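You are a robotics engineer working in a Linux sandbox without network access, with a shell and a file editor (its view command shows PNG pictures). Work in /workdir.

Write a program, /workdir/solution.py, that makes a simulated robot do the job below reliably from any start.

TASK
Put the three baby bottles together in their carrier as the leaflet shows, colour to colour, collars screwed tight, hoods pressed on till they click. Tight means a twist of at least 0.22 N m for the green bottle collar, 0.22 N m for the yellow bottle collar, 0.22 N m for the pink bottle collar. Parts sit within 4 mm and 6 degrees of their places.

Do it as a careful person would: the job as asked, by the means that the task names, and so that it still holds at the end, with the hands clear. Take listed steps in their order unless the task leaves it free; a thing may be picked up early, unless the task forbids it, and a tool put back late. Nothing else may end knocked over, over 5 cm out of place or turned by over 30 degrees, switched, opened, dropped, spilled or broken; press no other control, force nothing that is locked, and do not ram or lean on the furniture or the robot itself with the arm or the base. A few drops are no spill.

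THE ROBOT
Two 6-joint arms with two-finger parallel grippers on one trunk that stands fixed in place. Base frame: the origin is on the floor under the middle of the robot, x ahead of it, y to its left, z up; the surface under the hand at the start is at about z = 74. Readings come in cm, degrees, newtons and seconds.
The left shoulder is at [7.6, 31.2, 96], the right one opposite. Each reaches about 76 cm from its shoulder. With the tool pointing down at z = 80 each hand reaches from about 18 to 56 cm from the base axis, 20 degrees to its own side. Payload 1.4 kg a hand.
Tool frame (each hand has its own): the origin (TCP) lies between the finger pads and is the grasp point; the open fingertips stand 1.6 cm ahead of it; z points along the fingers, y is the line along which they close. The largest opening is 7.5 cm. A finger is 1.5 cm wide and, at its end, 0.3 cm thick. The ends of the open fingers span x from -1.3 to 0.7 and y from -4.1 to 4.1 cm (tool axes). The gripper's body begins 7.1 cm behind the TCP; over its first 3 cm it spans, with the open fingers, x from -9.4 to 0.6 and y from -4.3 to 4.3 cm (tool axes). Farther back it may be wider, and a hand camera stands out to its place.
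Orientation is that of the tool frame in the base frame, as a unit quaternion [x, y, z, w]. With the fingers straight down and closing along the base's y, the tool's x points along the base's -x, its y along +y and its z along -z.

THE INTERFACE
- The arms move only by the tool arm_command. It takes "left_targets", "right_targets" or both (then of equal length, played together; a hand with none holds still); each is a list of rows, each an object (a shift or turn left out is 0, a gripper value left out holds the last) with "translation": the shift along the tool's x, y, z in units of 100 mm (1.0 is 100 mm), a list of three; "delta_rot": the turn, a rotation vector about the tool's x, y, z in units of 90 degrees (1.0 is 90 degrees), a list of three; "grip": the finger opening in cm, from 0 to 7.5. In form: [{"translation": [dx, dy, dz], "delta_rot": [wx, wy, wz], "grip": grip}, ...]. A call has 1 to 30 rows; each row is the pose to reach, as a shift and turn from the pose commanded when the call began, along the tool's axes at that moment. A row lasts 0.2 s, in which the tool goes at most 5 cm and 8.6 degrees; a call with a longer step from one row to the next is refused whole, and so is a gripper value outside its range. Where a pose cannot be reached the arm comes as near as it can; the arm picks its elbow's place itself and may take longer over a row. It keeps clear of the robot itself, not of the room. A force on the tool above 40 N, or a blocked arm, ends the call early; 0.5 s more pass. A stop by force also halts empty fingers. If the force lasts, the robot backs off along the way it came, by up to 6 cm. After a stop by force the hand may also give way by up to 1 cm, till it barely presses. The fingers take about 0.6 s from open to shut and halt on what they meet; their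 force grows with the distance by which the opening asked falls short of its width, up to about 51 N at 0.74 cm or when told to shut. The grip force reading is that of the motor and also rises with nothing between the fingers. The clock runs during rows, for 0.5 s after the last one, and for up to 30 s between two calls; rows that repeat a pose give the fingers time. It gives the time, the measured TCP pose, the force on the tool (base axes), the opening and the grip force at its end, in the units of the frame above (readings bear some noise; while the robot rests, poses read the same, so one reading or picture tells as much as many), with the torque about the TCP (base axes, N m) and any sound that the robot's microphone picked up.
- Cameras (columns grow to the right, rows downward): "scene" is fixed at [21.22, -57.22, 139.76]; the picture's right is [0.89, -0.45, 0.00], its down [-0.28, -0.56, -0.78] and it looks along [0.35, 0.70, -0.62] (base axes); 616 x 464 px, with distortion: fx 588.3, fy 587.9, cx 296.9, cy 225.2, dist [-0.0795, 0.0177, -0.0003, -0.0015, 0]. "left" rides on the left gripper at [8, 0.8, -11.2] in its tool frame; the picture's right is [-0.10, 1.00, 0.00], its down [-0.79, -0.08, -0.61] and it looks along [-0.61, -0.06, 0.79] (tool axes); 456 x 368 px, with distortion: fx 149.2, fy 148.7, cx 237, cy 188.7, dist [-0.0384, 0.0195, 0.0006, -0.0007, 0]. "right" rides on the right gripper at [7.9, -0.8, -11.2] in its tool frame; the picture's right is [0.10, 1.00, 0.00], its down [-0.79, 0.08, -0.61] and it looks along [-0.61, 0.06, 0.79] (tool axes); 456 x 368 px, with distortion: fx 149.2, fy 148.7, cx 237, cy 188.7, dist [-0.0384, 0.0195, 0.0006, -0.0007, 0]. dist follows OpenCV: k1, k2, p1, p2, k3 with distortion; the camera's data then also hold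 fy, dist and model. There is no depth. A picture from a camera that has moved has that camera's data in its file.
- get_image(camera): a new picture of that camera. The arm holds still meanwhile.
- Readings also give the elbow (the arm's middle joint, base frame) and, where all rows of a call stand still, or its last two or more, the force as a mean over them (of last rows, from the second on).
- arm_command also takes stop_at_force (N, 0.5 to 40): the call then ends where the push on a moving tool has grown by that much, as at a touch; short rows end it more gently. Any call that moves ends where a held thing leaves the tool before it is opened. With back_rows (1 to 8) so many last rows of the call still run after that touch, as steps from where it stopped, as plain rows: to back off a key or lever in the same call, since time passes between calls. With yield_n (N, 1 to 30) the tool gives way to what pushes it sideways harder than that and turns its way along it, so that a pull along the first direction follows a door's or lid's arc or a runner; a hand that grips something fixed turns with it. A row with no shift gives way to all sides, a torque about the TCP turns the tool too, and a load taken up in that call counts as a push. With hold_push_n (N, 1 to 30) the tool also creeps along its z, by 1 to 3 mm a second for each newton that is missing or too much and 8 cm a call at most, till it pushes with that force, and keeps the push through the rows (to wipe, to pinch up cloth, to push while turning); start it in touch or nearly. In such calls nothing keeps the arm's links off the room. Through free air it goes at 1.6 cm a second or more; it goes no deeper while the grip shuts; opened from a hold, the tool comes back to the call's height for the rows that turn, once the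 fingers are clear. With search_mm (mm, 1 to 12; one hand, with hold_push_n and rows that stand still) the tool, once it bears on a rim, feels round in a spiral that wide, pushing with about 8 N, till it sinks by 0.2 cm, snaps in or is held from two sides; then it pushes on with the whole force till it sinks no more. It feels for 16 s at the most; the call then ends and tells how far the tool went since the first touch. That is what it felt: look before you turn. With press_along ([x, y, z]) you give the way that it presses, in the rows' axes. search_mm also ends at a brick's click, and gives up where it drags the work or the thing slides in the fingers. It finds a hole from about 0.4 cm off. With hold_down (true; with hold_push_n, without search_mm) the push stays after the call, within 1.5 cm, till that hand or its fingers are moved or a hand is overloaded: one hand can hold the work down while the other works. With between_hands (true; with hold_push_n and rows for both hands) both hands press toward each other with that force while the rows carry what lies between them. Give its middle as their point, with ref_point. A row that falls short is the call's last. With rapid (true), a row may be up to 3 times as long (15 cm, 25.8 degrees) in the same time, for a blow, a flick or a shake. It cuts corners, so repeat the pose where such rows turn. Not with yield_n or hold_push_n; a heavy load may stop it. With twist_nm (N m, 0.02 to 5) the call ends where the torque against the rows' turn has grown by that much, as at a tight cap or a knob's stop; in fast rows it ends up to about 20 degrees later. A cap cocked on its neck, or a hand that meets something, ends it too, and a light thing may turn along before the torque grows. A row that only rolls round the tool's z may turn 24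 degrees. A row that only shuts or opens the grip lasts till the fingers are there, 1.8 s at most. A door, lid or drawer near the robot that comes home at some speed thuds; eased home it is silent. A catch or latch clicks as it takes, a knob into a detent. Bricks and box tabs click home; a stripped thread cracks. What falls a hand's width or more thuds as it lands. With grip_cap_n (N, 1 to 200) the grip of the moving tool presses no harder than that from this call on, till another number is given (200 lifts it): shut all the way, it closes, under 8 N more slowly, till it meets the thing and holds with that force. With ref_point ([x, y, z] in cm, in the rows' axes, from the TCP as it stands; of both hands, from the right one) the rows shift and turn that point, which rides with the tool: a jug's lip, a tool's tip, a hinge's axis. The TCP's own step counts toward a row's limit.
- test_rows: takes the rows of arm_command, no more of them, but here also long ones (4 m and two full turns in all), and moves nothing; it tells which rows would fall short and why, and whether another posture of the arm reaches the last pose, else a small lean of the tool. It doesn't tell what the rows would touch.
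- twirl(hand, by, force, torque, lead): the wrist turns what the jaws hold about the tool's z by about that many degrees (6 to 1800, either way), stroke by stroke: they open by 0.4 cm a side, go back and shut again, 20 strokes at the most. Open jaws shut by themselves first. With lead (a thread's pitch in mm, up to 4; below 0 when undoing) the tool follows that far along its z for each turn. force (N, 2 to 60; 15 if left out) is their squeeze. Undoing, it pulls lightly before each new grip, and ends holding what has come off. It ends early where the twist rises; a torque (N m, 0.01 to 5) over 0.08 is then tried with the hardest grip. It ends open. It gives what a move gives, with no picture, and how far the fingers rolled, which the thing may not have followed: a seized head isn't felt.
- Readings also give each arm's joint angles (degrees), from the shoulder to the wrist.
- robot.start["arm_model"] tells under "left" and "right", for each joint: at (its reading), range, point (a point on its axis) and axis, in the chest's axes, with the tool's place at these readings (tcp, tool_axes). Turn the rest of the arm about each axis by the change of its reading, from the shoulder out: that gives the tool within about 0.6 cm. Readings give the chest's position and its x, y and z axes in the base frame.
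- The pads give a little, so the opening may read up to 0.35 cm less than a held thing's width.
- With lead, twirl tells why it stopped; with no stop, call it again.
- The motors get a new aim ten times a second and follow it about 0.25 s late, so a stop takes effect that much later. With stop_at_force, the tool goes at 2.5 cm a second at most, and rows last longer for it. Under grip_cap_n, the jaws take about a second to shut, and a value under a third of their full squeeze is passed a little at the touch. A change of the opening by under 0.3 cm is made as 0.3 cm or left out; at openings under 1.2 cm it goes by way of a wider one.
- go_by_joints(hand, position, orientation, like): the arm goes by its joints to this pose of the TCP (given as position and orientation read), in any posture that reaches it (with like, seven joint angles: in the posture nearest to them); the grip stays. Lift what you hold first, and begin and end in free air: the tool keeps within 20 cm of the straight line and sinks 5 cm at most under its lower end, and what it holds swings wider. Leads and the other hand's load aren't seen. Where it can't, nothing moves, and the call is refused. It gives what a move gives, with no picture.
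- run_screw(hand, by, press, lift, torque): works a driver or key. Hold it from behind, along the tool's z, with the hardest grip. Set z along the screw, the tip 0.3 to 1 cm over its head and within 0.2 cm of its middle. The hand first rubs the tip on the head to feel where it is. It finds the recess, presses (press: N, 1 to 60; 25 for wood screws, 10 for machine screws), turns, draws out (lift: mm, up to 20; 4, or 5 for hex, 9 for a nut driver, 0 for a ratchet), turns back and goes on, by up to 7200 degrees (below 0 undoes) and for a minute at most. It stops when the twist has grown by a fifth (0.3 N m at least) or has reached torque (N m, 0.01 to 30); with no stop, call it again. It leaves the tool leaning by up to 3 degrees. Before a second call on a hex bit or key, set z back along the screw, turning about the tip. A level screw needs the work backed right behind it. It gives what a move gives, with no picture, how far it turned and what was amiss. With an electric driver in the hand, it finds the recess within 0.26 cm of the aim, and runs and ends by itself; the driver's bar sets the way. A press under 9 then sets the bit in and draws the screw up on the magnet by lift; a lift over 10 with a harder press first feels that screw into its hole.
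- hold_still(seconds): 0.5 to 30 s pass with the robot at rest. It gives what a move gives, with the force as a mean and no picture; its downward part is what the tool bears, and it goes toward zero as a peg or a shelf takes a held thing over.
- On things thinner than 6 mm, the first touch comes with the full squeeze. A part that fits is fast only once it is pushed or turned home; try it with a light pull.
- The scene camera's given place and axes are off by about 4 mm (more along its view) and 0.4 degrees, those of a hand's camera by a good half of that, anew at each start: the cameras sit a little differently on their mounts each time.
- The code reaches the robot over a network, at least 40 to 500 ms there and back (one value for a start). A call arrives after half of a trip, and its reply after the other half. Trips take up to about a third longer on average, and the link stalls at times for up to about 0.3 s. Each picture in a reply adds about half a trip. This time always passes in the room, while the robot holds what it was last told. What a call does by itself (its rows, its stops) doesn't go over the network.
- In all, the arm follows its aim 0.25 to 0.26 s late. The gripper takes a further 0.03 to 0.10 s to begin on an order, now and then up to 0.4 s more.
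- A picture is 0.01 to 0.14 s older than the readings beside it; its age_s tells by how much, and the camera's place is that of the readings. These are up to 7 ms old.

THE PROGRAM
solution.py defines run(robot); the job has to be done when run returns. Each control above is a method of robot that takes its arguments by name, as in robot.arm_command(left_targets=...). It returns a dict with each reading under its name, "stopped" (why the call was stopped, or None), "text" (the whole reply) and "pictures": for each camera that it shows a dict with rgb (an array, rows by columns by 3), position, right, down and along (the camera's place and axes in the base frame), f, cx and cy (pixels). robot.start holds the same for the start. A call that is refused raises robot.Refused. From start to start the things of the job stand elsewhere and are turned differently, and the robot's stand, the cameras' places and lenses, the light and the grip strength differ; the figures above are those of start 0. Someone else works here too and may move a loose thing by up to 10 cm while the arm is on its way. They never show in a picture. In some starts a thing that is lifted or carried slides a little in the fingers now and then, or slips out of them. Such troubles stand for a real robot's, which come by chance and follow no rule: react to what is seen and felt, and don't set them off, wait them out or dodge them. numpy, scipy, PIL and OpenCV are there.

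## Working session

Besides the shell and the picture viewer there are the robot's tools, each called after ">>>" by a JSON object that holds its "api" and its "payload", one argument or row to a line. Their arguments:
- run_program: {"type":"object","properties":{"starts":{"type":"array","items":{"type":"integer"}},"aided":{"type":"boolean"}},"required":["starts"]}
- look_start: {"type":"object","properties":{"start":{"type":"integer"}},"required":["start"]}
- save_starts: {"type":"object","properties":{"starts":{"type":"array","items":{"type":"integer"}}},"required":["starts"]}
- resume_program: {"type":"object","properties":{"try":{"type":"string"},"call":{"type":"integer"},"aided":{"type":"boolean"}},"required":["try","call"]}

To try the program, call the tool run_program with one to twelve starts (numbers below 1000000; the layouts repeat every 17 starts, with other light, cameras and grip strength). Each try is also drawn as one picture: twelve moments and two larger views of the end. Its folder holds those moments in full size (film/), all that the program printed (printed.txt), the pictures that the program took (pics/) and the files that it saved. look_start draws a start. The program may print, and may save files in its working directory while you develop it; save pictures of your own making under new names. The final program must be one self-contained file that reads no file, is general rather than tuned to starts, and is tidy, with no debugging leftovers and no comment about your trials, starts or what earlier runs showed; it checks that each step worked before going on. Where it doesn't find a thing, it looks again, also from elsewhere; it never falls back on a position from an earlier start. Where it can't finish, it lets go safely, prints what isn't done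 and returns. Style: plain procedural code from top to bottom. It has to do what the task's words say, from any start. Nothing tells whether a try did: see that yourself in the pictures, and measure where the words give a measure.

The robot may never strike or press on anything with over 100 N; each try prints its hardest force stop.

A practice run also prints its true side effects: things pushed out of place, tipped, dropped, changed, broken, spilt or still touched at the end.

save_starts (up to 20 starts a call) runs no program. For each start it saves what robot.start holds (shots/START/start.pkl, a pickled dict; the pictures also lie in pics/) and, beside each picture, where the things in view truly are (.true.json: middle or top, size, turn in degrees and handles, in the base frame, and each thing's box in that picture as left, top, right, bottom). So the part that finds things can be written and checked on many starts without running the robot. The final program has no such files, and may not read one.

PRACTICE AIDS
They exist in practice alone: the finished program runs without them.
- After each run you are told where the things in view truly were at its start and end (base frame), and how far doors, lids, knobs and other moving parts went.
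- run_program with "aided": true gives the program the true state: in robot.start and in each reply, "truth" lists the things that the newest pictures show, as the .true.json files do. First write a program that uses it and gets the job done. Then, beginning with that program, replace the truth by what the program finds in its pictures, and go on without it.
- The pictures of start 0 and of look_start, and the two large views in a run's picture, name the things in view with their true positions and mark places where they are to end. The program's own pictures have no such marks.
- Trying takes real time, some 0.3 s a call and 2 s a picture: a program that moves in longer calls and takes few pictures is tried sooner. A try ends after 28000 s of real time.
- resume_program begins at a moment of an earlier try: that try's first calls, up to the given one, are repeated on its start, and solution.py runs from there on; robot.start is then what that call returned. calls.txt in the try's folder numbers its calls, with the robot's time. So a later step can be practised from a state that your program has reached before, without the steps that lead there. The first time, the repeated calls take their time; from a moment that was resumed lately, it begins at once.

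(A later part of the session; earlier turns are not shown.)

```bash
cd /workdir; cat src/d_room.py src/e_move.py src/f_look.py
```

```text
# ---------------------------------------------------------------- room to move

ROOM_CORNER, ROOM_SIZE = np.array([0, -80, TABLE]), (100, 160, 40)
BOARD_SLOPE, BOARD_HEIGHT = 2.4, 28
# Upright discs (radius, height) that cover each kind of part.
COVER = {'ring': [(4.5, .8), (3.3, 3.8)],
         'bottle': [(2.7, .5), (2.7, 3), (2.7, 6), (2.7, 8.7), (1.9, 11.2)],
         'vent': [(.5, 0), (.5, 2), (.5, 4), (1.3, 6.5), (1.75, 9)],
         'teat': [(1.75, .6), (1.2, 1.9), (.6, 4.15)],
         'collar': [(2.35, .3), (2.35, 2.6)],
         'hood': [(2.3, .3), (2.3, 2), (2.3, 4)]}


def map_room(job, pictures):
    """Note where the bare table shows. Wide patches without it are taken for the wall
    (beyond the table's ends) or for something that leans back as the leaflet does."""
    cells = np.dstack([*np.indices(ROOM_SIZE[:2]), np.zeros(ROOM_SIZE[:2])]) + ROOM_CORNER
    wood, views = np.zeros(ROOM_SIZE[:2]), np.full(ROOM_SIZE[:2], 1e-6)
    for picture in pictures:
        weight = in_view(picture, cells) * unit(picture.eye - cells)[..., 2] ** 4
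        wood += weight * sample(picture.maps['wood'], project(picture, cells))
        views += weight
    job.bare = wood / views > .4
    table = ndimage.binary_opening(job.bare, np.ones((2, 2)))
    for part in job.parts:
        if part.known:
            table |= np.linalg.norm(cells - part_pose(job, part)[0], axis=-1) < 4.5
    wide = ndimage.binary_opening(np.pad(~table, 12, constant_values=True), np.ones((11, 11)))[12:-12, 12:-12]
    behind = np.cumsum(wide & (np.cumsum(~wide, 0) > 8), 0)
    height = np.minimum(BOARD_SLOPE * np.cumsum(behind > 0, 0), BOARD_HEIGHT)
    height[:, ((~wide).sum(0) <= 8) & (cells[0, :, 1] > 0)] = 99
    job.room = ndimage.distance_transform_edt(np.arange(ROOM_SIZE[2]) >= height[..., None]) - .5


def obstacles(job, ignored=()):
    """Upright cylinders (x, y, radius, top) round all that rests on the table."""
    rows = list(job.posts)
    resting = [part for part in job.parts if part.known and not part.hand and not any(part is p for p in ignored)]
    for piece in pieces_of(job, resting):
        slant = np.hypot(*piece.axis[:2])
        for radius, height in COVER[piece.kind]:
            x, y, z = piece.foot + height * piece.axis
            rows.append((x, y, radius, z + radius * slant))
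    return np.reshape(rows, (-1, 4))


def hand_points(job, opening, load=None):
    """Points over the hand and what it holds, in the tool frame."""
    points = [block_points(block, 1 if block[0, 4] > -3 else 2) for block in hand_blocks(opening)]
    if load:
        foot, axes = own_pose(job, load)
        bearings = np.linspace(0, 2 * np.pi, 12, endpoint=False)
        circle = np.c_[np.cos(bearings), np.sin(bearings)] @ axes[:, :2].T
        points += [foot + height * axes[:, 2] + radius * circle for radius, height in [(COVER[load.kind][0][0], 0)] + COVER[load.kind]]
    return np.vstack(points)


def clearance(job, points, cylinders, position, frame):
    """The gap between the hand at this pose and everything but the table's top, up to 4 cm."""
    points = position + points @ frame.T
    cells = np.clip(np.round(points - ROOM_CORNER).astype(int), 0, np.array(ROOM_SIZE) - 1)
    gap = min(4, job.room[tuple(cells.T)].min())
    low, high = points.min(0), points.max(0)
    margin = cylinders[:, 2:3] + 4
    near = cylinders[(cylinders[:, 3] > low[2] - 4) & ((cylinders[:, :2] > low[:2] - margin) & (cylinders[:, :2] < high[:2] + margin)).all(1)]
    if len(near):
        x, y, z = points[points[:, 2] < near[:, 3].max() + 4].T[:, :, None]
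        gap = np.maximum(np.hypot(x - near[:, 0], y - near[:, 1]) - near[:, 2], z - near[:, 3]).min(initial=gap)
    return gap if low[2] > TABLE else min(gap, low[2] - TABLE)


def joint_slack(q):
    return min((q - JOINT_RANGE[:, 0]).min(), (JOINT_RANGE[:, 1] - q).min())


def own_clearance(hand, q):
    """How far the hand stays outside the zones that the robot keeps free round its plate and shoulder."""
    position, frame, places, _ = forward(hand, q)
    centres = np.vstack([position + np.array([(0, 0, 0), (-4.2, 0, -7.2), (6.1, 0, -11.8)]) @ frame.T, places[3:5]])
    radii = np.array([0, 3.1, 0, 3.6, 1.5])
    outside = np.c_[centres[:3, 0] - 20.8, abs(centres[:3, 2] - 85.6) - 1.6]
    plate = np.linalg.norm(outside.clip(0), axis=1) + outside.max(1).clip(None, 0) - radii[:3]
    shoulder = np.linalg.norm(centres - [6, 30 * SIDE[hand], 95.3], axis=1) - radii - 10.7
    return min(plate.min(), shoulder.min())


# ---------------------------------------------------------------- moving

def pace(hand, start, end, stride):
    """Even steps from one set of joint angles to another, none longer than `stride` or twice as many degrees."""
    poses = [forward(hand, q)[:2] for q in np.linspace(start, end, 7)]
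    longest = max(max(np.linalg.norm(p - p0), np.degrees(np.linalg.norm(cv2.Rodrigues(f0.T @ f)[0])) / 2)
                  for (p0, f0), (p, f) in zip(poses, poses[1:]))
    return list(np.linspace(start, end, 1 + max(1, int(np.ceil(6 * longest / stride))))[1:])


def command(job, hand, aims, opening=None, stride=3.3, **options):
    """Send the arm through these joint aims. A stop or a shortfall raises RuntimeError."""
    arm = job.arms[hand]
    steps = [q for start, end in zip([arm.aim] + aims, aims) for q in pace(hand, start, end, stride)]
    for first in range(0, len(steps), 25):
        position, frame = forward(hand, arm.aim)[:2]
        rows = []
        for arm.aim in steps[first:first + 25]:
            next_position, next_frame = forward(hand, arm.aim)[:2]
            rows.append({'translation': (frame.T @ (next_position - position) / 10).tolist(),
                         'delta_rot': (Rotation.from_matrix(frame.T @ next_frame).as_rotvec(degrees=True) / 90).tolist()})
            if opening is not None:
                rows[-1]['grip'] = float(np.clip(opening, 0, OPEN))
        job.reply = job.robot.arm_command(**{hand + '_targets': rows}, **options)
        read(job, job.reply)
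        job.snapped |= 'snap' in str(job.reply.get('heard'))
        if job.reply['stopped'] or 'out of reach' in job.reply['text']:
            arm.aim, arm.droop = arm.q.copy(), np.zeros(6)
            raise RuntimeError(f'the {hand} arm was stopped: {job.reply["stopped"] or "out of reach"}')
        lead = arm.aim - arm.q
        arm.droop = np.where(abs(arm.moved) > .1, lead - FRICTION_BAND * np.sign(arm.moved),
                             np.clip(arm.droop, lead - FRICTION_BAND, lead + FRICTION_BAND))


def aim_for(arm, goal):
    """The aim that brings each joint to the goal despite its droop and friction."""
    miss = goal - arm.q
    return np.where(abs(miss) > [.02, .03, .03, .05, .06, .2], goal + arm.droop + FRICTION_BAND * np.sign(miss), arm.aim)


def nudge(job, hand, position, frame, **options):
    """Make a short move through free air."""
    command(job, hand, [aim_for(job.arms[hand], joints_for(job, hand, position, frame))], stride=1.5, **options)


def settle(job, hand, position, frame, tolerance, point=PAD):
    """Nudge the tool till the given point of it is where this pose would have it."""
    for _ in range(8):
        now_position, now_frame = tool_pose(job, hand)
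        miss = position + frame @ point - now_position - now_frame @ point
        if np.linalg.norm(miss * [1, 1, .5]) < tolerance and np.abs(frame - now_frame).max() < .02:
            return
        nudge(job, hand, position, frame)


def give(hand, q, push):
    """How far the joints must be aimed past q for the tool to push straight down with this force."""
    position, _, places, axes = forward(hand, q)
    return COMPLIANCE * (np.cross(axes, position - places) @ (-push * UP)) / 100


def lean_on(job, hand, position, frame, more):
    """While in touch: hold the tool's place and axes, leave its height free, and push `more` harder."""
    arm = job.arms[hand]
    goal = joints_for(job, hand, np.r_[position[:2], tool_pose(job, hand)[0][2]], frame)
    command(job, hand, [arm.aim + .6 * (goal - arm.q) + give(hand, arm.q, more)], stride=1)


def lower(job, hand, position, frame, stride, force):
    """Go straight down to a pose in short steps. What is met on the way is pushed with up to `force`.
    Returns how far above the pose the tool has stayed."""
    arm, idle = job.arms[hand], None
    for _ in range(45):
        above = tool_pose(job, hand)[0][2] - position[2]
        push = 0 if idle is None else arm.force[2] - idle
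        if above < .06 or push > force or job.snapped:
            break
        if push > 3.5:
            lean_on(job, hand, position, frame, min(4, force + 1.5 - push))
        else:
            nudge(job, hand, position + max(0, above - stride) * UP, frame)
            idle = arm.force[2] if idle is None else idle
    return tool_pose(job, hand)[0][2] - position[2]


def set_fingers(job, hand, opening, force=None):
    command(job, hand, [job.arms[hand].aim] * 2, opening, **({'grip_cap_n': force} if force else {}))


def held_by(job, hand):
    return next((part for part in job.parts if part.hand == hand), None)


def route(job, hand, goal, points, cylinders):
    """Joint angles to pass through on the way to the goal: at most one lifted pose near each end."""
    def gap(q):
        if joint_slack(q) < 0 or own_clearance(hand, q) < .2:
            return -9
        position, frame = tool_pose(job, hand, q)
        lowest = (position + points @ frame.T)[:, 2].min()
        return min(clearance(job, points, cylinders, position, frame), lowest - TABLE, 3 * own_clearance(hand, q))

    def lifted(q):
        position, frame = forward(hand, q)[:2]
        outward = unit((position - [6, 30 * SIDE[hand], 0]) * [1, 1, 0])
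        others = [inverse(hand, position + up * UP + out * outward, frame) for up in (3, 6, 10, 14, 18, 22) for out in (0, -5, 5, -10, 10)]
        return [q] + [other for other in others if joint_slack(other) > 3 and own_clearance(hand, other) > 1]

    def length(a, b):
        return np.linalg.norm((a - b) * [.8, .8, .7, .3, .2, .1])

    def leg(a, b):
        key = a.tobytes() + b.tobytes()
        if key not in legs:
            legs[key] = 4
            for q in pace(hand, a, b, 2):
                legs[key] = min(legs[key], gap(q) + max([0] + [lack - .08 * length(q, end) for end, lack in lacks]))
                if legs[key] < .5:
                    break
        return legs[key]

    start, legs = job.arms[hand].q, {}
    lacks = [(end, min(2.6 - gap(end), 5)) for end in (start, goal)]
    ends = lifted(goal)
    ways = sorted(((a, b) for a in lifted(start) for b in ends), key=lambda way: length(start, way[0]) + length(*way) + length(way[1], goal))
    best, best_gap = None, .5
    for a, b in ways:
        if leg(start, a) > best_gap and leg(b, goal) > best_gap and leg(a, b) > best_gap:
            best, best_gap = (a, b), min(leg(start, a), leg(b, goal), leg(a, b))
            if best_gap > 2.2:
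                break
    if best is None:
        raise RuntimeError(f'the {hand} hand has no clear way')
    return [q for q in best if q is not start and q is not goal] + [goal]


def travel(job, hand, position, frame, opening=None):
    """Go round everything to a pose in free air; the other arm gets out of the way first."""
    other = 'left' if hand == 'right' else 'right'
    if job.working == other:
        park(job, other)
    job.working, arm, load = hand, job.arms[hand], held_by(job, hand)
    points = hand_points(job, max(arm.opening, opening or 0), load)
    for q in route(job, hand, joints_for(job, hand, position, frame), points, obstacles(job)):
        command(job, hand, [aim_for(arm, q)], opening)
        if np.linalg.norm(forward(hand, q)[0] - forward(hand, arm.q)[0]) > .8:
            command(job, hand, [aim_for(arm, q)])
    if load:
        shake(job, load, SLIDE)


def view_pose(hand, x, y, z, yaw, lean):
    return np.array([x, SIDE[hand] * y, z], float), tool_frame(SIDE[hand] * yaw, lean)


def park(job, hand):
    travel(job, hand, *view_pose(hand, *PARKED))
    job.working = None


# ---------------------------------------------------------------- keeping watch

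PARKED = (24, 44, 99, 25, 5)
# Poses (x, y to the hand's own side, z, yaw, lean) from which a hand's camera overlooks the table.
VIEWS = [(36, 34, 100, 5, 22), (41, 10, 100, -15, 20), (29, 12, 100, -25, 0)]
# Spreads (shift along the part's axes, tilt) of what may happen to a part between two pictures.
DRIFT = np.array([.01, .01, 0, 0, 0])
NUDGED = np.array([.7, .7, 0, 0, 0])
SLIDE = np.array([.03, .01, .12, .2, 1.2])
LET_GO = np.array([.2, .2, .3, 4, 4])


def shake(job, part, spread):
    """Allow for the part having shifted, and tilted about the place where it is gripped."""
    effect = np.eye(5)
    effect[0, 4], effect[1, 3] = np.radians(GRIP[part.kind].height) * np.array([-1, 1]) * (part.hand is not None)
    job.cov[np.ix_(part.slots[:5], part.slots[:5])] += effect @ np.diag(np.square(spread)) @ effect.T


def look(job, camera):
    """Take a picture and correct the estimate by it. A part that is not where it was
    expected is sought close by, and then farther off."""
    picture = take_picture(job, camera)
    for part in job.parts:
        shake(job, part, SLIDE / 3 if part.hand else DRIFT)
    before = job.mean.copy(), job.cov.copy()
    track(job, picture)
    for part in [part for part in job.parts if part.known and part.shown > .4 and part.fit < .45]:
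        for far in (False, True):
            kept = job.mean, job.cov, [dict(vars(p)) for p in job.parts]
            found = find(job, [part], [picture], .62, part_pose(job, part)[0]) if far and not part.hand else []
            if far and not found:
                break
            fit, (job.mean, job.cov) = part.fit, (before[0].copy(), before[1].copy())
            if far:
                put_at(job, part, found[0][1], UP, STANDING * [.2, .2, 1, 1, 1, 1])
            else:
                shake(job, part, 6 * SLIDE if part.hand else NUDGED if part.level else 2 * LET_GO)
            widened = job.mean.copy(), job.cov.copy()
            track(job, picture)
            if part.fit > max(.5, fit + .25):
                before = widened
                break
            job.mean, job.cov = kept[:2]
            for p, fields in zip(job.parts, kept[2]):
                vars(p).update(fields)
    picture.eye, picture.axes, _ = camera_pose(job, picture)
    return picture


def survey(job, wanted):
    """Look the table over with all cameras and find the wanted parts afresh. Returns the pictures."""
    pictures = []

    def record(camera):
        picture = look(job, camera)
        anchors = find(job, [part for part in wanted if not part.known], [picture], .75) if not job.posts else []
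        for part, foot in anchors:
            put_at(job, part, foot, UP, STANDING)
        if anchors:
            track(job, picture, 4)
        pictures.append((job.reply, picture))

    for hand in SIDE:
        park(job, hand)
    record('scene')
    for hand in SIDE:
        for view in [PARKED] + VIEWS:
            travel(job, hand, *view_pose(hand, *view))
            record(hand)
    found = find(job, wanted, [picture for _, picture in pictures], .35)
    for part in wanted:
        part.known = False
    for part, foot in found:
        put_at(job, part, foot, UP, STANDING * [.2, .2, 1, 1, 1, 1])
    for reply, picture in pictures:
        read(job, reply)
        track(job, picture)
    return [picture for _, picture in pictures]
```

```bash
cd /workdir; cat src/g_plan.py src/h_task.py
```

```text
# ---------------------------------------------------------------- choosing grips

# How each kind is gripped: the height on it, its width there, the force and how far to lift it out.
GRIP = {'ring': Record(height=0),
        'bottle': Record(height=10.4, width=3.5, force=15, lift=5),
        'vent': Record(height=8.85, width=3.45, force=12, lift=6),
        'teat': Record(height=1.75, width=2.2, force=3, lift=5),
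        'collar': Record(height=1.25, width=4.6, force=15, lift=5),
        'hood': Record(height=1.5, width=4.45, force=15, lift=5.5)}
# How each kind is seated: its foot's height over the bottle's, the heights over that at which it is
# lined up first and last, how closely, the height at which it is let go, and the push it gets.
SEAT = {'bottle': Record(height=0, hover=6.5, last=3.8, tolerance=.08, drop=-.1, push=7),
        'vent': Record(height=2.7, hover=11, last=3, tolerance=.12, drop=.5, push=6),
        'teat': Record(height=11.3, hover=3.5, last=1.1, tolerance=.06, drop=-.05, push=5),
        'collar': Record(height=10.6, hover=7, last=2.3, tolerance=.07, drop=-.4, push=12),
        'hood': Record(height=12.3, hover=5.5, last=1.4, tolerance=.08, drop=-.2, push=7)}
TIGHT_COLLAR, SNAPPED_HOOD = 10.1, 12.2
FINGER_ROOM = 2.0
YAW_STEP = 15
LEANS = range(-30, 51, 5)


def usual_hold(height, lean):
    """Foot and axis, in the tool frame, of a part that is gripped at this height and lean."""
    axis = tool_frame(0, lean)[2]
    return PAD - (height + .25 * min(1, abs(lean) / 30)) * axis, axis


def actual_hold(job, part):
    foot, axes = own_pose(job, part)
    return foot, axes[:, 2]


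def pose_for(hold, foot, axis, yaw):
    """The tool pose that has a part, held so, at this foot and axis."""
    frame = frame_about(axis) @ turn(yaw * UP) @ frame_about(hold[1]).T
    return foot - frame @ hold[0], frame


def stances(job, hand, hold, foot, axis, opening, cylinders, rise, aslant=False):
    """All yaws about a part at which the hand can be there and `rise` above, each with a cost.
    With `aslant`, the hand may also come in along its fingers."""
    points, found = hand_points(job, opening), {}
    for yaw in range(0, 360, YAW_STEP):
        position, frame = pose_for(hold, foot, axis, yaw)
        if joint_slack(inverse(hand, position, frame)) < -4:
            continue
        for way in [UP, -frame[:, 2]][:1 + aslant]:
            path = [position + height * way for height in (0, rise / 3, rise)]
            joints = [joints_for(job, hand, place, frame) for place in path]
            slack, own = min(map(joint_slack, joints)), min(own_clearance(hand, q) for q in joints)
            if slack < 3 or own < .6:
                continue
            gap = min(clearance(job, points, cylinders, place, frame) for place in path)
            if gap > .2:
                cost = (abs(joints[0][5]) / 120 + abs(joints[0][4] - 90) / 50 + 1.5 * ramp(slack, 12, 3) ** 2
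                        + 2 * ramp(own, 2.5, .6) ** 2 + 3 * ramp(gap, 1.8, .2) ** 2 + .5 * (way is not UP))
                if yaw not in found or cost < found[yaw].cost:
                    found[yaw] = Record(hand=hand, hold=hold, yaw=yaw, way=way, cost=cost)
    return found


def cheapest(options):
    return min(options, key=lambda option: option.cost, default=None)


def lean_cost(lean):
    return ((lean - 8) / 22) ** 2


def seat_pose(job, kind, target, above=0):
    """Where a part's foot and axis belong on its ring or bottle."""
    foot, axes = part_pose(job, target)
    return foot + (SEAT[kind].height + POCKET_FLOOR * (kind == 'bottle') + above) * axes[:, 2], axes[:, 2]


def free_spots(job, part):
    """Bare places amid the parts where one can be set down, the roomiest and most central first."""
    spots = np.stack(np.meshgrid(np.arange(26, 60, 2), np.arange(-24, 34, 2)), -1).reshape(-1, 2)
    spots = spots[(spots @ job.spread[:, :2].T + job.spread[:, 2]).max(1) < 0]
    cylinders = obstacles(job, [part])
    room = (np.linalg.norm(spots[:, None] - cylinders[:, :2], axis=-1) - cylinders[:, 2]).min(1)
    room = np.minimum(room, job.room[tuple((spots - ROOM_CORNER[:2]).astype(int).T)][:, 0])
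    chosen = []
    for index in np.argsort(np.linalg.norm(spots - [38, 0], axis=1) / 6 - np.minimum(room, 7)):
        if room[index] > 3.6 and all(np.linalg.norm(spots[index] - spot[:2]) > 5 for spot in chosen):
            chosen.append(np.r_[spots[index], TABLE])
    return chosen[:10]


def plan_grip(job, part, target):
    """The best grip on a part, and the spot at which to set it down again if that grip can't seat it."""
    grip, foot, axes = GRIP[part.kind], *part_pose(job, part)
    opening, around = grip.width + FINGER_ROOM, obstacles(job, [part, part.over])
    around_seat = obstacles(job, [part, target])

    def best(hand, lean, place, axis, cylinders, rise, aslant=False):
        return cheapest(stances(job, hand, usual_hold(grip.height, lean), place, axis, opening, cylinders, rise, aslant).values())

    picks, puts = {}, {}
    for key in [(hand, lean) for hand in SIDE for lean in LEANS]:
        picks[key] = best(*key, foot, axes[:, 2], around, grip.lift, aslant=part.kind != 'vent')
        puts[key] = best(*key, *seat_pose(job, part.kind, target), around_seat, SEAT[part.kind].hover)
    picks, puts = ({key: option.cost + lean_cost(key[1]) / 2 for key, option in options.items() if option} for options in (picks, puts))
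    plans = [(picks[key] + puts[key] + lean_cost(key[1]) / 2, key, None) for key in picks if key in puts]
    if not plans or min(plans)[0] > 5:
        for spot in free_spots(job, part):
            legs = [[(costs[key] + there.cost, key) for key in sorted(costs, key=costs.get)[:5]
                     for there in [best(*key, spot, UP, around, grip.lift)] if there] for costs in (picks, puts)]
            if all(legs):
                plans.append((min(legs[0])[0] + min(legs[1])[0] + 3 + 3 * part.relays, min(legs[0])[1], spot))
    if not plans:
        raise RuntimeError(f'no hand can take {name(part)} to its place')
    _, key, spot = min(plans, key=lambda plan: plan[0])
    return best(*key, foot, axes[:, 2], around, grip.lift, aslant=part.kind != 'vent'), spot


def plan_stroke(job, bottle):
    """The stance at which to grip a collar for screwing, with the angle it can be turned from there."""
    foot, axis = seat_pose(job, 'collar', bottle)
    cylinders, strokes = obstacles(job, [bottle]), []
    for hand in SIDE:
        for lean in LEANS:
            found = stances(job, hand, usual_hold(GRIP['collar'].height, lean), foot, axis, GRIP['collar'].width + 1.6, cylinders, 4)
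            for yaw, first in found.items():
                costs = [first.cost]
                while len(costs) < 9 and (yaw - YAW_STEP * len(costs)) % 360 in found:
                    costs.append(found[(yaw - YAW_STEP * len(costs)) % 360].cost)
                    span = YAW_STEP * (len(costs) - 1)
                    strokes.append(Record(**{**vars(first), 'span': span, 'cost': max(costs) + lean_cost(lean) + 300 / span}))
    if not strokes:
        raise RuntimeError(f'no hand can turn the {bottle.colour} collar')
    return cheapest(strokes)


# ---------------------------------------------------------------- handling parts

def name(part):
    return f'the {part.colour} {part.kind}'


def confirm(job, hand, part, place):
    """Look, and make sure that the part shows and is still about at this place."""
    look(job, hand)
    if part.fit < .35 and part.shown > .25:
        part.doubted = True
        raise RuntimeError(f'{name(part)} is not to be seen where it was')
    if np.linalg.norm(part_pose(job, part)[0] - place) > 1.5:
        raise RuntimeError(f'{name(part)} has moved')


def confirm_held(job, part):
    hand = part.hand
    if job.arms[hand].opening < GRIP[part.kind].width - .9:
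        raise RuntimeError(f'{name(part)} is not in the fingers')


def pick(job, part, stance):
    """Take a part and lift it out."""
    hand, grip, place = stance.hand, GRIP[part.kind], part_pose(job, part)[0]

    def pose(height):
        foot, axes = part_pose(job, part)
        position, frame = pose_for(stance.hold, foot, axes[:, 2], stance.yaw)
        return position + height * stance.way, frame

    travel(job, hand, *pose(grip.lift), opening=grip.width + FINGER_ROOM)
    confirm(job, hand, part, place)
    settle(job, hand, *pose(grip.lift), .3)
    for height in (.6 * grip.lift, .3 * grip.lift, .6):
        nudge(job, hand, *pose(height), stop_at_force=15)
    confirm(job, hand, part, place)
    settle(job, hand, *pose(0), .1)
    position, frame = tool_pose(job, hand)
    set_fingers(job, hand, 0, grip.force)
    if abs(job.arms[hand].opening - grip.width) > .7:
        set_fingers(job, hand, grip.width + FINGER_ROOM)
        raise RuntimeError(f'the fingers missed {name(part)}')
    hand_over(job, part, hand)
    shake(job, part, [.04, .3, .04, 2, 1])
    loosen(job, part.slots[5:], [.15 if part.kind == 'teat' else .015])
    foot, axes = own_pose(job, part)
    rows = np.zeros((2, len(job.mean)))
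    rows[0, part.slots[[1, 3]]], rows[1, part.slots[3]] = (1, -np.radians(grip.height)), -1
    pin(job, rows, [-(foot + grip.height * axes[:, 2])[1], -np.degrees(axes[1, 2])], [.03, .7])
    part.over = None
    for place in (position + UP, position + UP + (grip.lift - 1) * stance.way):
        nudge(job, hand, place, frame)
    look(job, hand)
    confirm_held(job, part)


def let_go(job, part, rise):
    """Open the fingers, rise clear and look at how the part has come to rest."""
    hand = part.hand
    position, frame = tool_pose(job, hand)
    hand_over(job, part, None)
    shake(job, part, LET_GO)
    set_fingers(job, hand, GRIP[part.kind].width + 1.6)
    for height in (.5, 1.5, rise):
        nudge(job, hand, position + height * UP, frame)
    look(job, hand)


def stand_level(job, part, height):
    """Take in that a part stands upright at this height."""
    put_at(job, part, np.r_[part_pose(job, part)[0][:2], height], UP, STANDING * [.1, .1, 1, 1, 1, 1])
    part.rest, part.level = height, True


def set_down(job, part, spot):
    """Stand the held part on the table."""
    hand, grip = part.hand, GRIP[part.kind]
    stance = cheapest(stances(job, hand, actual_hold(job, part), spot, UP, grip.width + 1.6, obstacles(job), 3).values())
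    if not stance:
        raise RuntimeError(f'there is no room to set {name(part)} down')
    travel(job, hand, *pose_for(actual_hold(job, part), spot + 3 * UP, UP, stance.yaw))
    look(job, hand)
    confirm_held(job, part)
    settle(job, hand, *pose_for(actual_hold(job, part), spot + 1.2 * UP, UP, stance.yaw), .2)
    lower(job, hand, *pose_for(actual_hold(job, part), spot - .1 * UP, UP, stance.yaw), .35, 5)
    part.level, part.relays = False, part.relays + 1
    let_go(job, part, grip.lift)
    if angle_between(part_pose(job, part)[1][:, 2], UP) < 12:
        stand_level(job, part, TABLE)


def insert(job, part, target):
    """Line the held part up over its seat by sight, lower it and let it go."""
    hand, seat, place = part.hand, SEAT[part.kind], part_pose(job, target)[0]
    stance = cheapest(stances(job, hand, actual_hold(job, part), *seat_pose(job, part.kind, target),
                              GRIP[part.kind].width + 1.6, obstacles(job, [target]), seat.hover).values())
    if not stance:
        part.spot = free_spots(job, part)[0]
        raise RuntimeError(f'{name(part)} can not be seated as it is held')

    def pose(above):
        return pose_for(actual_hold(job, part), *seat_pose(job, part.kind, target, above), stance.yaw)

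    def offset():
        foot, axis = seat_pose(job, part.kind, target)
        return np.linalg.norm(np.cross(part_pose(job, part)[0] - foot, axis))

    travel(job, hand, *pose(seat.hover))
    confirm(job, hand, target, place)
    confirm_held(job, part)
    settle(job, hand, *pose(seat.hover), .2, actual_hold(job, part)[0])
    look(job, 'scene')
    lower(job, hand, *pose(seat.last), .8, 7)
    for _ in range(4):
        confirm(job, hand, target, place)
        if offset() < 1.5 * seat.tolerance:
            break
        settle(job, hand, *pose(seat.last), seat.tolerance, actual_hold(job, part)[0])
    above = lower(job, hand, *pose(seat.drop), .35, seat.push) + seat.drop
    shake(job, target, [.08, .08, 0, 0, 0])
    if above > max(seat.drop, 0) + .8:
        nudge(job, hand, *pose(above + 1))
        shake(job, part, 4 * SLIDE)
        raise RuntimeError(f'{name(part)} caught on the way in')
    part.level, part.over = False, target
    let_go(job, part, 4.5)


def join(job, part, target):
    """Check that a part sits on its seat; if so it counts as one with the bottle from now on."""
    foot, axis = seat_pose(job, part.kind, target)
    own_foot, own_axes = part_pose(job, part)
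    miss = own_foot - foot
    if np.hypot(*miss[:2]) > .4 or abs(miss[2]) > .45 or angle_between(own_axes[:, 2], axis) > 6 or part.fit < .35:
        raise RuntimeError(f'{name(part)} does not sit right')
    if part.kind == 'bottle':
        stand_level(job, part, TABLE + POCKET_FLOOR)
        part.pieces.append(('ring', part.colour, -POCKET_FLOOR))
        job.parts = [p for p in job.parts if p is not target]
    else:
        target.pieces.append((part.kind, part.colour, SEAT[part.kind].height))
        job.parts = [p for p in job.parts if p is not part]


def screw(job, bottle):
    """Turn a collar in strokes till it is tight, pressing so that the bottle can't spin."""
    stroke, place = plan_stroke(job, bottle), part_pose(job, bottle)[0]
    hand, arm, width = stroke.hand, job.arms[stroke.hand], GRIP['collar'].width
    turned, twists = 0, []

    def pose(angle, above=0):
        return pose_for(stroke.hold, *seat_pose(job, 'collar', bottle, above - .5 * ramp(turned + angle, 0, 600)), stroke.yaw - angle)

    def arc_joints(start, end):
        return [joints_for(job, hand, *pose(angle)) for angle in np.linspace(start, end, 2 + int(abs(end - start) / 7))[1:]]

    travel(job, hand, *pose(0, 4), opening=width + 1.6)
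    confirm(job, hand, bottle, place)
    settle(job, hand, *pose(0, 4), .2)
    lower(job, hand, *pose(0), 1.2, 7)
    while turned < 1500:
        confirm(job, hand, bottle, place)
        settle(job, hand, *pose(0), .1)
        set_fingers(job, hand, 0, 40)
        droop, angle, tight = arm.droop.copy(), 0, False
        while angle < stroke.span and not tight:
            end = min(stroke.span, angle + 30)
            path = [arm.q] * (angle == 0) + arc_joints(angle, end)
            command(job, hand, [q + droop + give(hand, q, SCREW_PUSH) for q in path], stride=3.6)
            angle = end
            position, frame = pose(angle)
            miss = joints_for(job, hand, np.r_[position[:2], tool_pose(job, hand)[0][2]], frame) - arm.q
            droop[:5] += .4 * miss[:5]
            twists.append(arm.torque[2])
            tight = twists[-1] - np.median(twists[:6]) > TIGHT_TWIST
        command(job, hand, [joints_for(job, hand, *pose(angle - 3 * tight)) + droop], stride=.6)
        set_fingers(job, hand, width + 1.6)
        shake(job, bottle, [.08, .08, 0, 0, 0])
        if not tight:
            command(job, hand, [q + arm.droop for q in arc_joints(angle, 0)], stride=3.6)
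        turned += angle
        bottle.pieces = [(kind, colour, SEAT[kind].height - .5 * ramp(turned, 0, 600) if kind == 'collar' else lift) for kind, colour, lift in bottle.pieces]
        if tight:
            break
    position, frame = tool_pose(job, hand)
    for height in (1, 4):
        nudge(job, hand, position + height * UP, frame)
    if not tight:
        raise RuntimeError(f'the {bottle.colour} collar does not get tight')


def press_hood(job, bottle):
    """Press on the top of a hood with the shut fingers till it clicks."""
    top, place = PROFILE['hood'][-1, 1], part_pose(job, bottle)[0]
    options = []
    for hand in SIDE:
        for lean in LEANS:
            for option in stances(job, hand, usual_hold(top + .8, lean), *seat_pose(job, 'hood', bottle), 0, obstacles(job, [bottle]), 3).values():
                option.cost += 2 * lean_cost(lean)
                options.append(option)
    stance = cheapest(options)
    if not stance:
        raise RuntimeError(f'no hand can press the {bottle.colour} hood')
    hand = stance.hand

    def pose(above):
        return pose_for(stance.hold, *seat_pose(job, 'hood', bottle, above), stance.yaw)

    travel(job, hand, *pose(3))
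    confirm(job, hand, bottle, place)
    set_fingers(job, hand, 0, 20)
    settle(job, hand, *pose(1), .15)
    droop, job.snapped = job.arms[hand].droop.copy(), False
    lower(job, hand, *pose(-2.5), .3, 34)
    clicked, job.snapped = job.snapped, False
    command(job, hand, [joints_for(job, hand, *pose(above)) + droop for above in (0, 3)], stride=.6)
    shake(job, bottle, [.08, .08, 0, 0, 0])
    if not clicked:
        raise RuntimeError(f'the {bottle.colour} hood did not click')


def recover(job):
    """After trouble: note what has slipped out of a hand, and seek whatever is in doubt."""
    for hand in SIDE:
        load = held_by(job, hand)
        if load and job.arms[hand].opening < GRIP[load.kind].width - .9:
            hand_over(job, load, None)
            load.doubted, load.known, load.rest = True, False, TABLE
            set_fingers(job, hand, OPEN)
    doubted = [part for part in job.parts if part.doubted]
    if doubted:
        survey(job, doubted)
        for part in doubted:
            part.doubted = not part.known


def retry(job, action, *arguments):
    """Carry an action out, trying again after trouble. Returns whether it worked."""
    for _ in range(6):
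        try:
            recover(job)
            action(job, *arguments)
            return True
        except RuntimeError as trouble:
            print('Trouble:', trouble)
    return False


def fit_part(job, part, target):
    """Bring a part to its seat, by way of the table if one grip won't do."""
    while not part.hand or part.spot is not None:
        if not part.hand:
            stance, part.spot = plan_grip(job, part, target)
            pick(job, part, stance)
        if part.spot is not None:
            set_down(job, part, part.spot)
    insert(job, part, target)
    join(job, part, target)


# ---------------------------------------------------------------- the job

def new_job(robot):
    job = Record(robot=robot, reply=robot.start, mean=np.zeros(0), cov=np.zeros((0, 0)), arms={}, cameras={}, parts=[],
                 posts=[], room=np.full(ROOM_SIZE, 99.), working=None, snapped=False)
    job.cameras['scene'] = add_unknowns(job, SCENE_CAMERA_SPREAD)
    for hand in SIDE:
        job.cameras[hand] = add_unknowns(job, HAND_CAMERA_SPREAD)
        job.arms[hand] = Record(slots=add_unknowns(job, ARM_SPREAD), q=np.zeros(6), droop=np.zeros(6))
    for kind in ('ring',) + STEPS:
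        for colour in {'vent': ['blue'] * 3, 'teat': ['white'] * 3}.get(kind, COLOURS):
            job.parts.append(Record(kind=kind, colour=colour, pieces=[(kind, colour, 0)], slots=add_unknowns(job, STANDING),
                                    rest=TABLE + STAND_FLOOR * (kind == 'vent'), known=False, level=True, doubted=False,
                                    hand=None, over=None, spot=None, relays=0, shown=0, fit=0))
    read(job, robot.start)
    for arm in job.arms.values():
        arm.aim = arm.q.copy()
    return job


def run(robot):
    job = new_job(robot)
    map_room(job, survey(job, job.parts))
    feet = {id(part): part_pose(job, part)[0] for part in job.parts if part.known}
    job.spread = ConvexHull([foot[:2] for foot in feet.values()]).equations
    job.posts = [(*feet[id(part)][:2], radius, TABLE + top) for part in job.parts if part.kind == 'vent' and part.known
                 for radius, top in ((4.5, 1), (1, 5.5))]
    targets = sorted((part for part in job.parts if part.kind == 'ring'), key=lambda ring: -feet[id(ring)][0])
    for kind in STEPS:
        for index, target in enumerate(targets):
            choices = [part for part in job.parts if part.kind == kind and (part.colour == target.colour or part.colour not in COLOURS)]
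            part = min(choices, key=lambda p: part_pose(job, p)[0][0])
            done = retry(job, fit_part, part, target)
            if done and kind == 'bottle':
                targets[index] = part
            if done and kind == 'collar':
                done = retry(job, screw, target)
            if done and kind == 'hood':
                done = retry(job, press_hood, target)
            if not done:
                print(f'Not done: the {kind} of the {target.colour} bottle, and all that comes after it.')
                return
    park(job, job.working)
    print('All three bottles are put together.')
```

```bash
cd /workdir; cat dev/wrap.py dev/ana.py; ls dev runs
```

```text
"""development wrapper: logs every call, and traces the program's functions"""
import sys,time,pickle,copy,traceback,os; sys.path.insert(0,'/workdir/dev')
import numpy as np, prog
from prog import Record
import vis1
np.set_printoptions(precision=2,suppress=True,linewidth=220)
LOG=[]; ST=Record(job=None,truth=[],n=0,ctx=[],pic=None)
OUT=open('trace.txt','w')
def say(*a):
    print(ST.n,*a,file=OUT); OUT.flush()
class Proxy:
    def __init__(s,r): s.r=r; s.start=r.start; s.Refused=r.Refused
    def __getattr__(s,name):
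        def f(**k):
            rep=getattr(s.r,name)(**k); ST.n+=1
            if rep.get('truth') is not None and name=='get_image': ST.truth=rep['truth']
            e={a:b for a,b in rep.items() if a!='pictures'}; e['call']=(name,k,ST.n); e['ctx']=list(ST.ctx)
            if ST.job is not None: e['aim']={h:a.aim.copy() for h,a in ST.job.arms.items()}
            e['pictures']={c:{a:b for a,b in p.items() if a!='rgb'} for c,p in rep['pictures'].items()}
            LOG.append(e)
            if rep.get('heard'): say('HEARD',rep['heard'])
            if name=='arm_command':
                h='left' if 'left_targets' in k else 'right'
                if rep['stopped'] or 'reach' in rep['text']: say('TEXT',[x for x in rep['text'].split('\n') if not x.startswith(('time_s','left_','right_','chest'))])
            return rep
        return f
def snap(job):
    r=job.robot; job.robot=None; room=job.room; job.room=None
    try: return pickle.dumps(job)
    finally: job.robot=r; job.room=room
def tobj(kind,col,foot):
    T=[t for t in ST.truth if t['name'].split()[-1].replace('tube','vent')==kind and (kind in('vent','teat') or t['name'].startswith(col))]
    if kind=='ring':
        T=[o for o in vis1.truth_objs(ST.truth) if o['kind']=='ring' and o['col']==col]
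        return (T[0]['base'],0) if T else None
    if not T: return None
    t=min(T,key=lambda t:np.linalg.norm(np.array(t['centre'])-foot)); return np.array(t['centre']),t['tilt']
HALF={'ring':0,'bottle':5.6,'vent':4.5,'teat':2.075,'collar':1.3,'hood':2.0}
def centre(job,p):
    f,a=prog.part_pose(job,p); return f+HALF[p.kind]*a[:,2],prog.angle_between(a[:,2],prog.UP)
def hook(name,pre=None,post=None,ctx=True):
    f=getattr(prog,name)
    def g(job,*a,**k):
        ST.job=job
        if pre: pre(job,*a,**k)
        if ctx: ST.ctx.append(name)
        try: r=f(job,*a,**k)
        except RuntimeError as e:
            if name in('fit_part','screw','press_hood','recover'): say('TROUBLE',e)
            raise
        finally:
            if ctx: ST.ctx.pop()
        if post: post(r,job,*a,**k)
        return r
    setattr(prog,name,g)
ST.focus=[]
def pre_look(job,cam): LOG.append({'snap':snap(job),'cam':cam,'n':ST.n+1})
def post_look(pic,job,cam):
    LOG.append({'after':snap(job),'cam':cam,'n':ST.n,'pose':(pic.eye,pic.axes)})
    out=[];E=[]
    for p in ST.focus:
        if not p.known: continue
        c,tl=centre(job,p); t=tobj(p.kind,p.colour,c)
        out.append(f'{p.kind}{"*" if p.hand else ""} {p.shown:.1f}/{p.fit:.2f} tilt {tl:.1f}'+(f'/{t[1]} e{c-t[0]}' if t else '')); E.append(c-t[0] if t else None)
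    if len(E)==2 and all(e is not None for e in E): out.append(f'REL {E[0]-E[1]}')
    if len(ST.focus)==2 and 'insert' in ST.ctx and ST.focus[0].kind in prog.SEAT: out.append(f'off {prog.part_pose(job,ST.focus[0])[0]-prog.seat_pose(job,ST.focus[0].kind,ST.focus[1])[0]}')
    st=[f'{p.kind[0]}{p.colour[0]}:{p.fit:.1f}' for p in job.parts if p.known and p.shown>.4 and p.fit<.45]
    say('  look',cam,' | '.join(out),*(['stray']+st if st else []))
def focus(*p): ST.focus=list(p)
def lean_of(hold): return round(float(np.degrees(np.arctan2(-hold[1][0],-hold[1][2]))))
def install():
    hook('look',pre_look,post_look,False)
    hook('fit_part',lambda j,p,t:say('FIT',p.colour,p.kind,'->',t.colour,'t',j.reply['time_s'],'cpu',round(time.process_time())))
    hook('plan_grip',None,lambda r,j,p,t:say(' plan',r[0].hand,'lean',lean_of(r[0].hold),'yaw',r[0].yaw,'way',r[0].way,'cost',round(r[0].cost,1),'at',prog.part_pose(j,p)[0],'spot',r[1]))
    hook('pick',lambda j,p,s:focus(p),lambda r,j,p,s:say(' picked',j.arms[s.hand].opening))
    hook('insert',lambda j,p,t:(focus(p,t),say(' insert')))
    hook('set_down',lambda j,p,s:(focus(p),say(' set_down')))
    hook('screw',lambda j,b:(focus(b),say('SCREW',b.colour)))
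    hook('plan_stroke',None,lambda r,j,b:say(' stroke',r.hand,'lean',lean_of(r.hold),'yaw',r.yaw,'span',r.span,'cost',round(r.cost,1)))
    hook('press_hood',lambda j,b:(focus(b),say('PRESS',b.colour)))
    hook('recover'); hook('travel'); hook('let_go')
    hook('survey',lambda j,w:focus(),lambda r,j,w:say('SURVEY',[(p.kind[0]+p.colour[0],round(float(getattr(p,'score',0)),2)) for p in w]))
    hook('settle'); hook('lower',None,lambda r,j,h,*a:say('  lower left',round(r,2),'F',j.arms[h].force))
    def post_cmd(r,job,h,*a,**k):
        LOG[-1]['tool']=prog.tool_pose(job,h); LOG[-1]['q']=job.arms[h].q.copy(); LOG[-1]['hand']=h
        if ST.ctx[-1:]==['screw']: say('   F',job.arms[h].force,'T',job.arms[h].torque,'op',job.arms[h].opening,'p',prog.tool_pose(job,h)[0])
    hook('command',None,post_cmd,False)
def run(robot):
    install()
    try: prog.run(Proxy(robot))
    except Exception: say(traceback.format_exc()); print(traceback.format_exc()[-900:])
    finally:
        say('END cpu',round(time.process_time())); LOG.append({'room':ST.job.room}); pickle.dump(LOG,open('log.pkl','wb'))
import sys,pickle,glob,os; sys.path.insert(0,'/workdir/dev')
from prog import *
import prog, vis0, vis1
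np.set_printoptions(precision=2,suppress=True,linewidth=220)
def load(run):
    d=glob.glob(f'/workdir/runs/{run}*')[0]; L=pickle.load(open(d+'/log.pkl','rb'))
    return Record(dir=d,L=L,calls={l['call'][2]:l for l in L if 'call' in l},snap={l['n']:l for l in L if 'snap' in l},after={l['n']:l for l in L if 'after' in l},room=L[-1].get('room'),
                  files=sorted(glob.glob(d+'/pics/*.png')))
def reply(R,n):
    l=dict(R.calls[n]); cam=l['call'][1]['camera']
    order=[k for k in sorted(R.calls) if R.calls[k]['call'][0]=='get_image']
    fs=[f for f in R.files if not os.path.basename(f).startswith('000_')]; f=fs[order.index(n)]; assert cam in f,(f,cam)
    l['pictures']={cam:dict(l['pictures'][cam],rgb=cv2.imread(f)[...,::-1].copy())}; return l
def job_at(R,n,which='snap'):
    job=pickle.loads((R.snap if which=='snap' else R.after)[n][which]); job.room=R.room; l=reply(R,n); job.robot=Record(get_image=lambda camera:l); return job,l
def crop(pic,S,centre,half,s,dots=True):
    u,v=project(pic,np.array(centre)); u0,v0=int(u)-half,int(v)-half
    M=np.array([[s,0,-(u0-.5)*s-.5],[0,s,-(v0-.5)*s-.5]],float)
    im=cv2.warpAffine(pic.image.astype(np.uint8),M,(int(2*half*s),)*2,flags=cv2.INTER_CUBIC)
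    if dots:
      for x in S:
        for p,c,o in zip(project(pic,x.points),x.clarity,x.offset):
            q=M@np.r_[p,1]; cv2.circle(im,(int(round(q[0])),int(round(q[1]))),1,(255,255,255) if c>.5 and abs(o)<.5 else (0,0,255) if c<=.5 else (255,0,0) if o>0 else (0,255,255),-1)
    return im
def sightings(job,pic,reach=3):
    pic.eye,pic.axes,ct=camera_pose(job,pic); parts=[p for p in job.parts if p.known]; P=pieces_of(job,parts)
    return [s for s in (measure_piece(job,pic,P,p,part_twists(job,p.part)-ct,reach) for p in P if p.kind!='ring' or len(p.part.pieces)==1) if s]
def view(run,ns,size=480,cols=4,half=None,dz=0,out='view/a.png',dots=True):
    R=load(run); ims=[]
    for n in ns:
        job,l=job_at(R,n,'after'); pic=take_picture(job,l['call'][1]['camera']); S=sightings(job,pic)
        c=tool_pose(job,job.working or 'left')[0]+[0,0,dz]; h=half or 60
        im=crop(pic,S,c,h,size/2/h,dots); cv2.putText(im,str(n),(5,20),0,.7,(255,255,255),2); ims.append(im)
    vis0.sheet(ims,cols,out)
if __name__=='__main__':
    a=sys.argv; view(a[1],[int(x) for x in a[4:]],half=int(a[2]),dz=float(a[3]))
dev:
__pycache__
aid.py
an1.py
ana.py
cal.pkl
cal.py
cal2.py
chk.py
chk2.py
finger.py
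handv.py
kin.py
mosaic.py
plot.py
prof.py
prog.py
rob.py
selfc.py
selfc2.py
show.py
stiff.py
t.py
t1.py
vis0.py
vis1.py
wrap.py

runs:
002_start4
003_start4
004_start4
005_start4
006_start4
007_start11
007_start7
007_start8
008_start4
009_start4
010_start4
011_start4
012_start4
013_start4
014_start4
015_start4
016_start4
017_start4
018_start4
019_start4
020_start4
021_start4
022_start4
023_start4
024_start4
025_start4
026_start4
027_start11
028_start11
029_start10
029_start15
029_start2
029_start3
029_start7
029_start9
030_start7
031_start7
```

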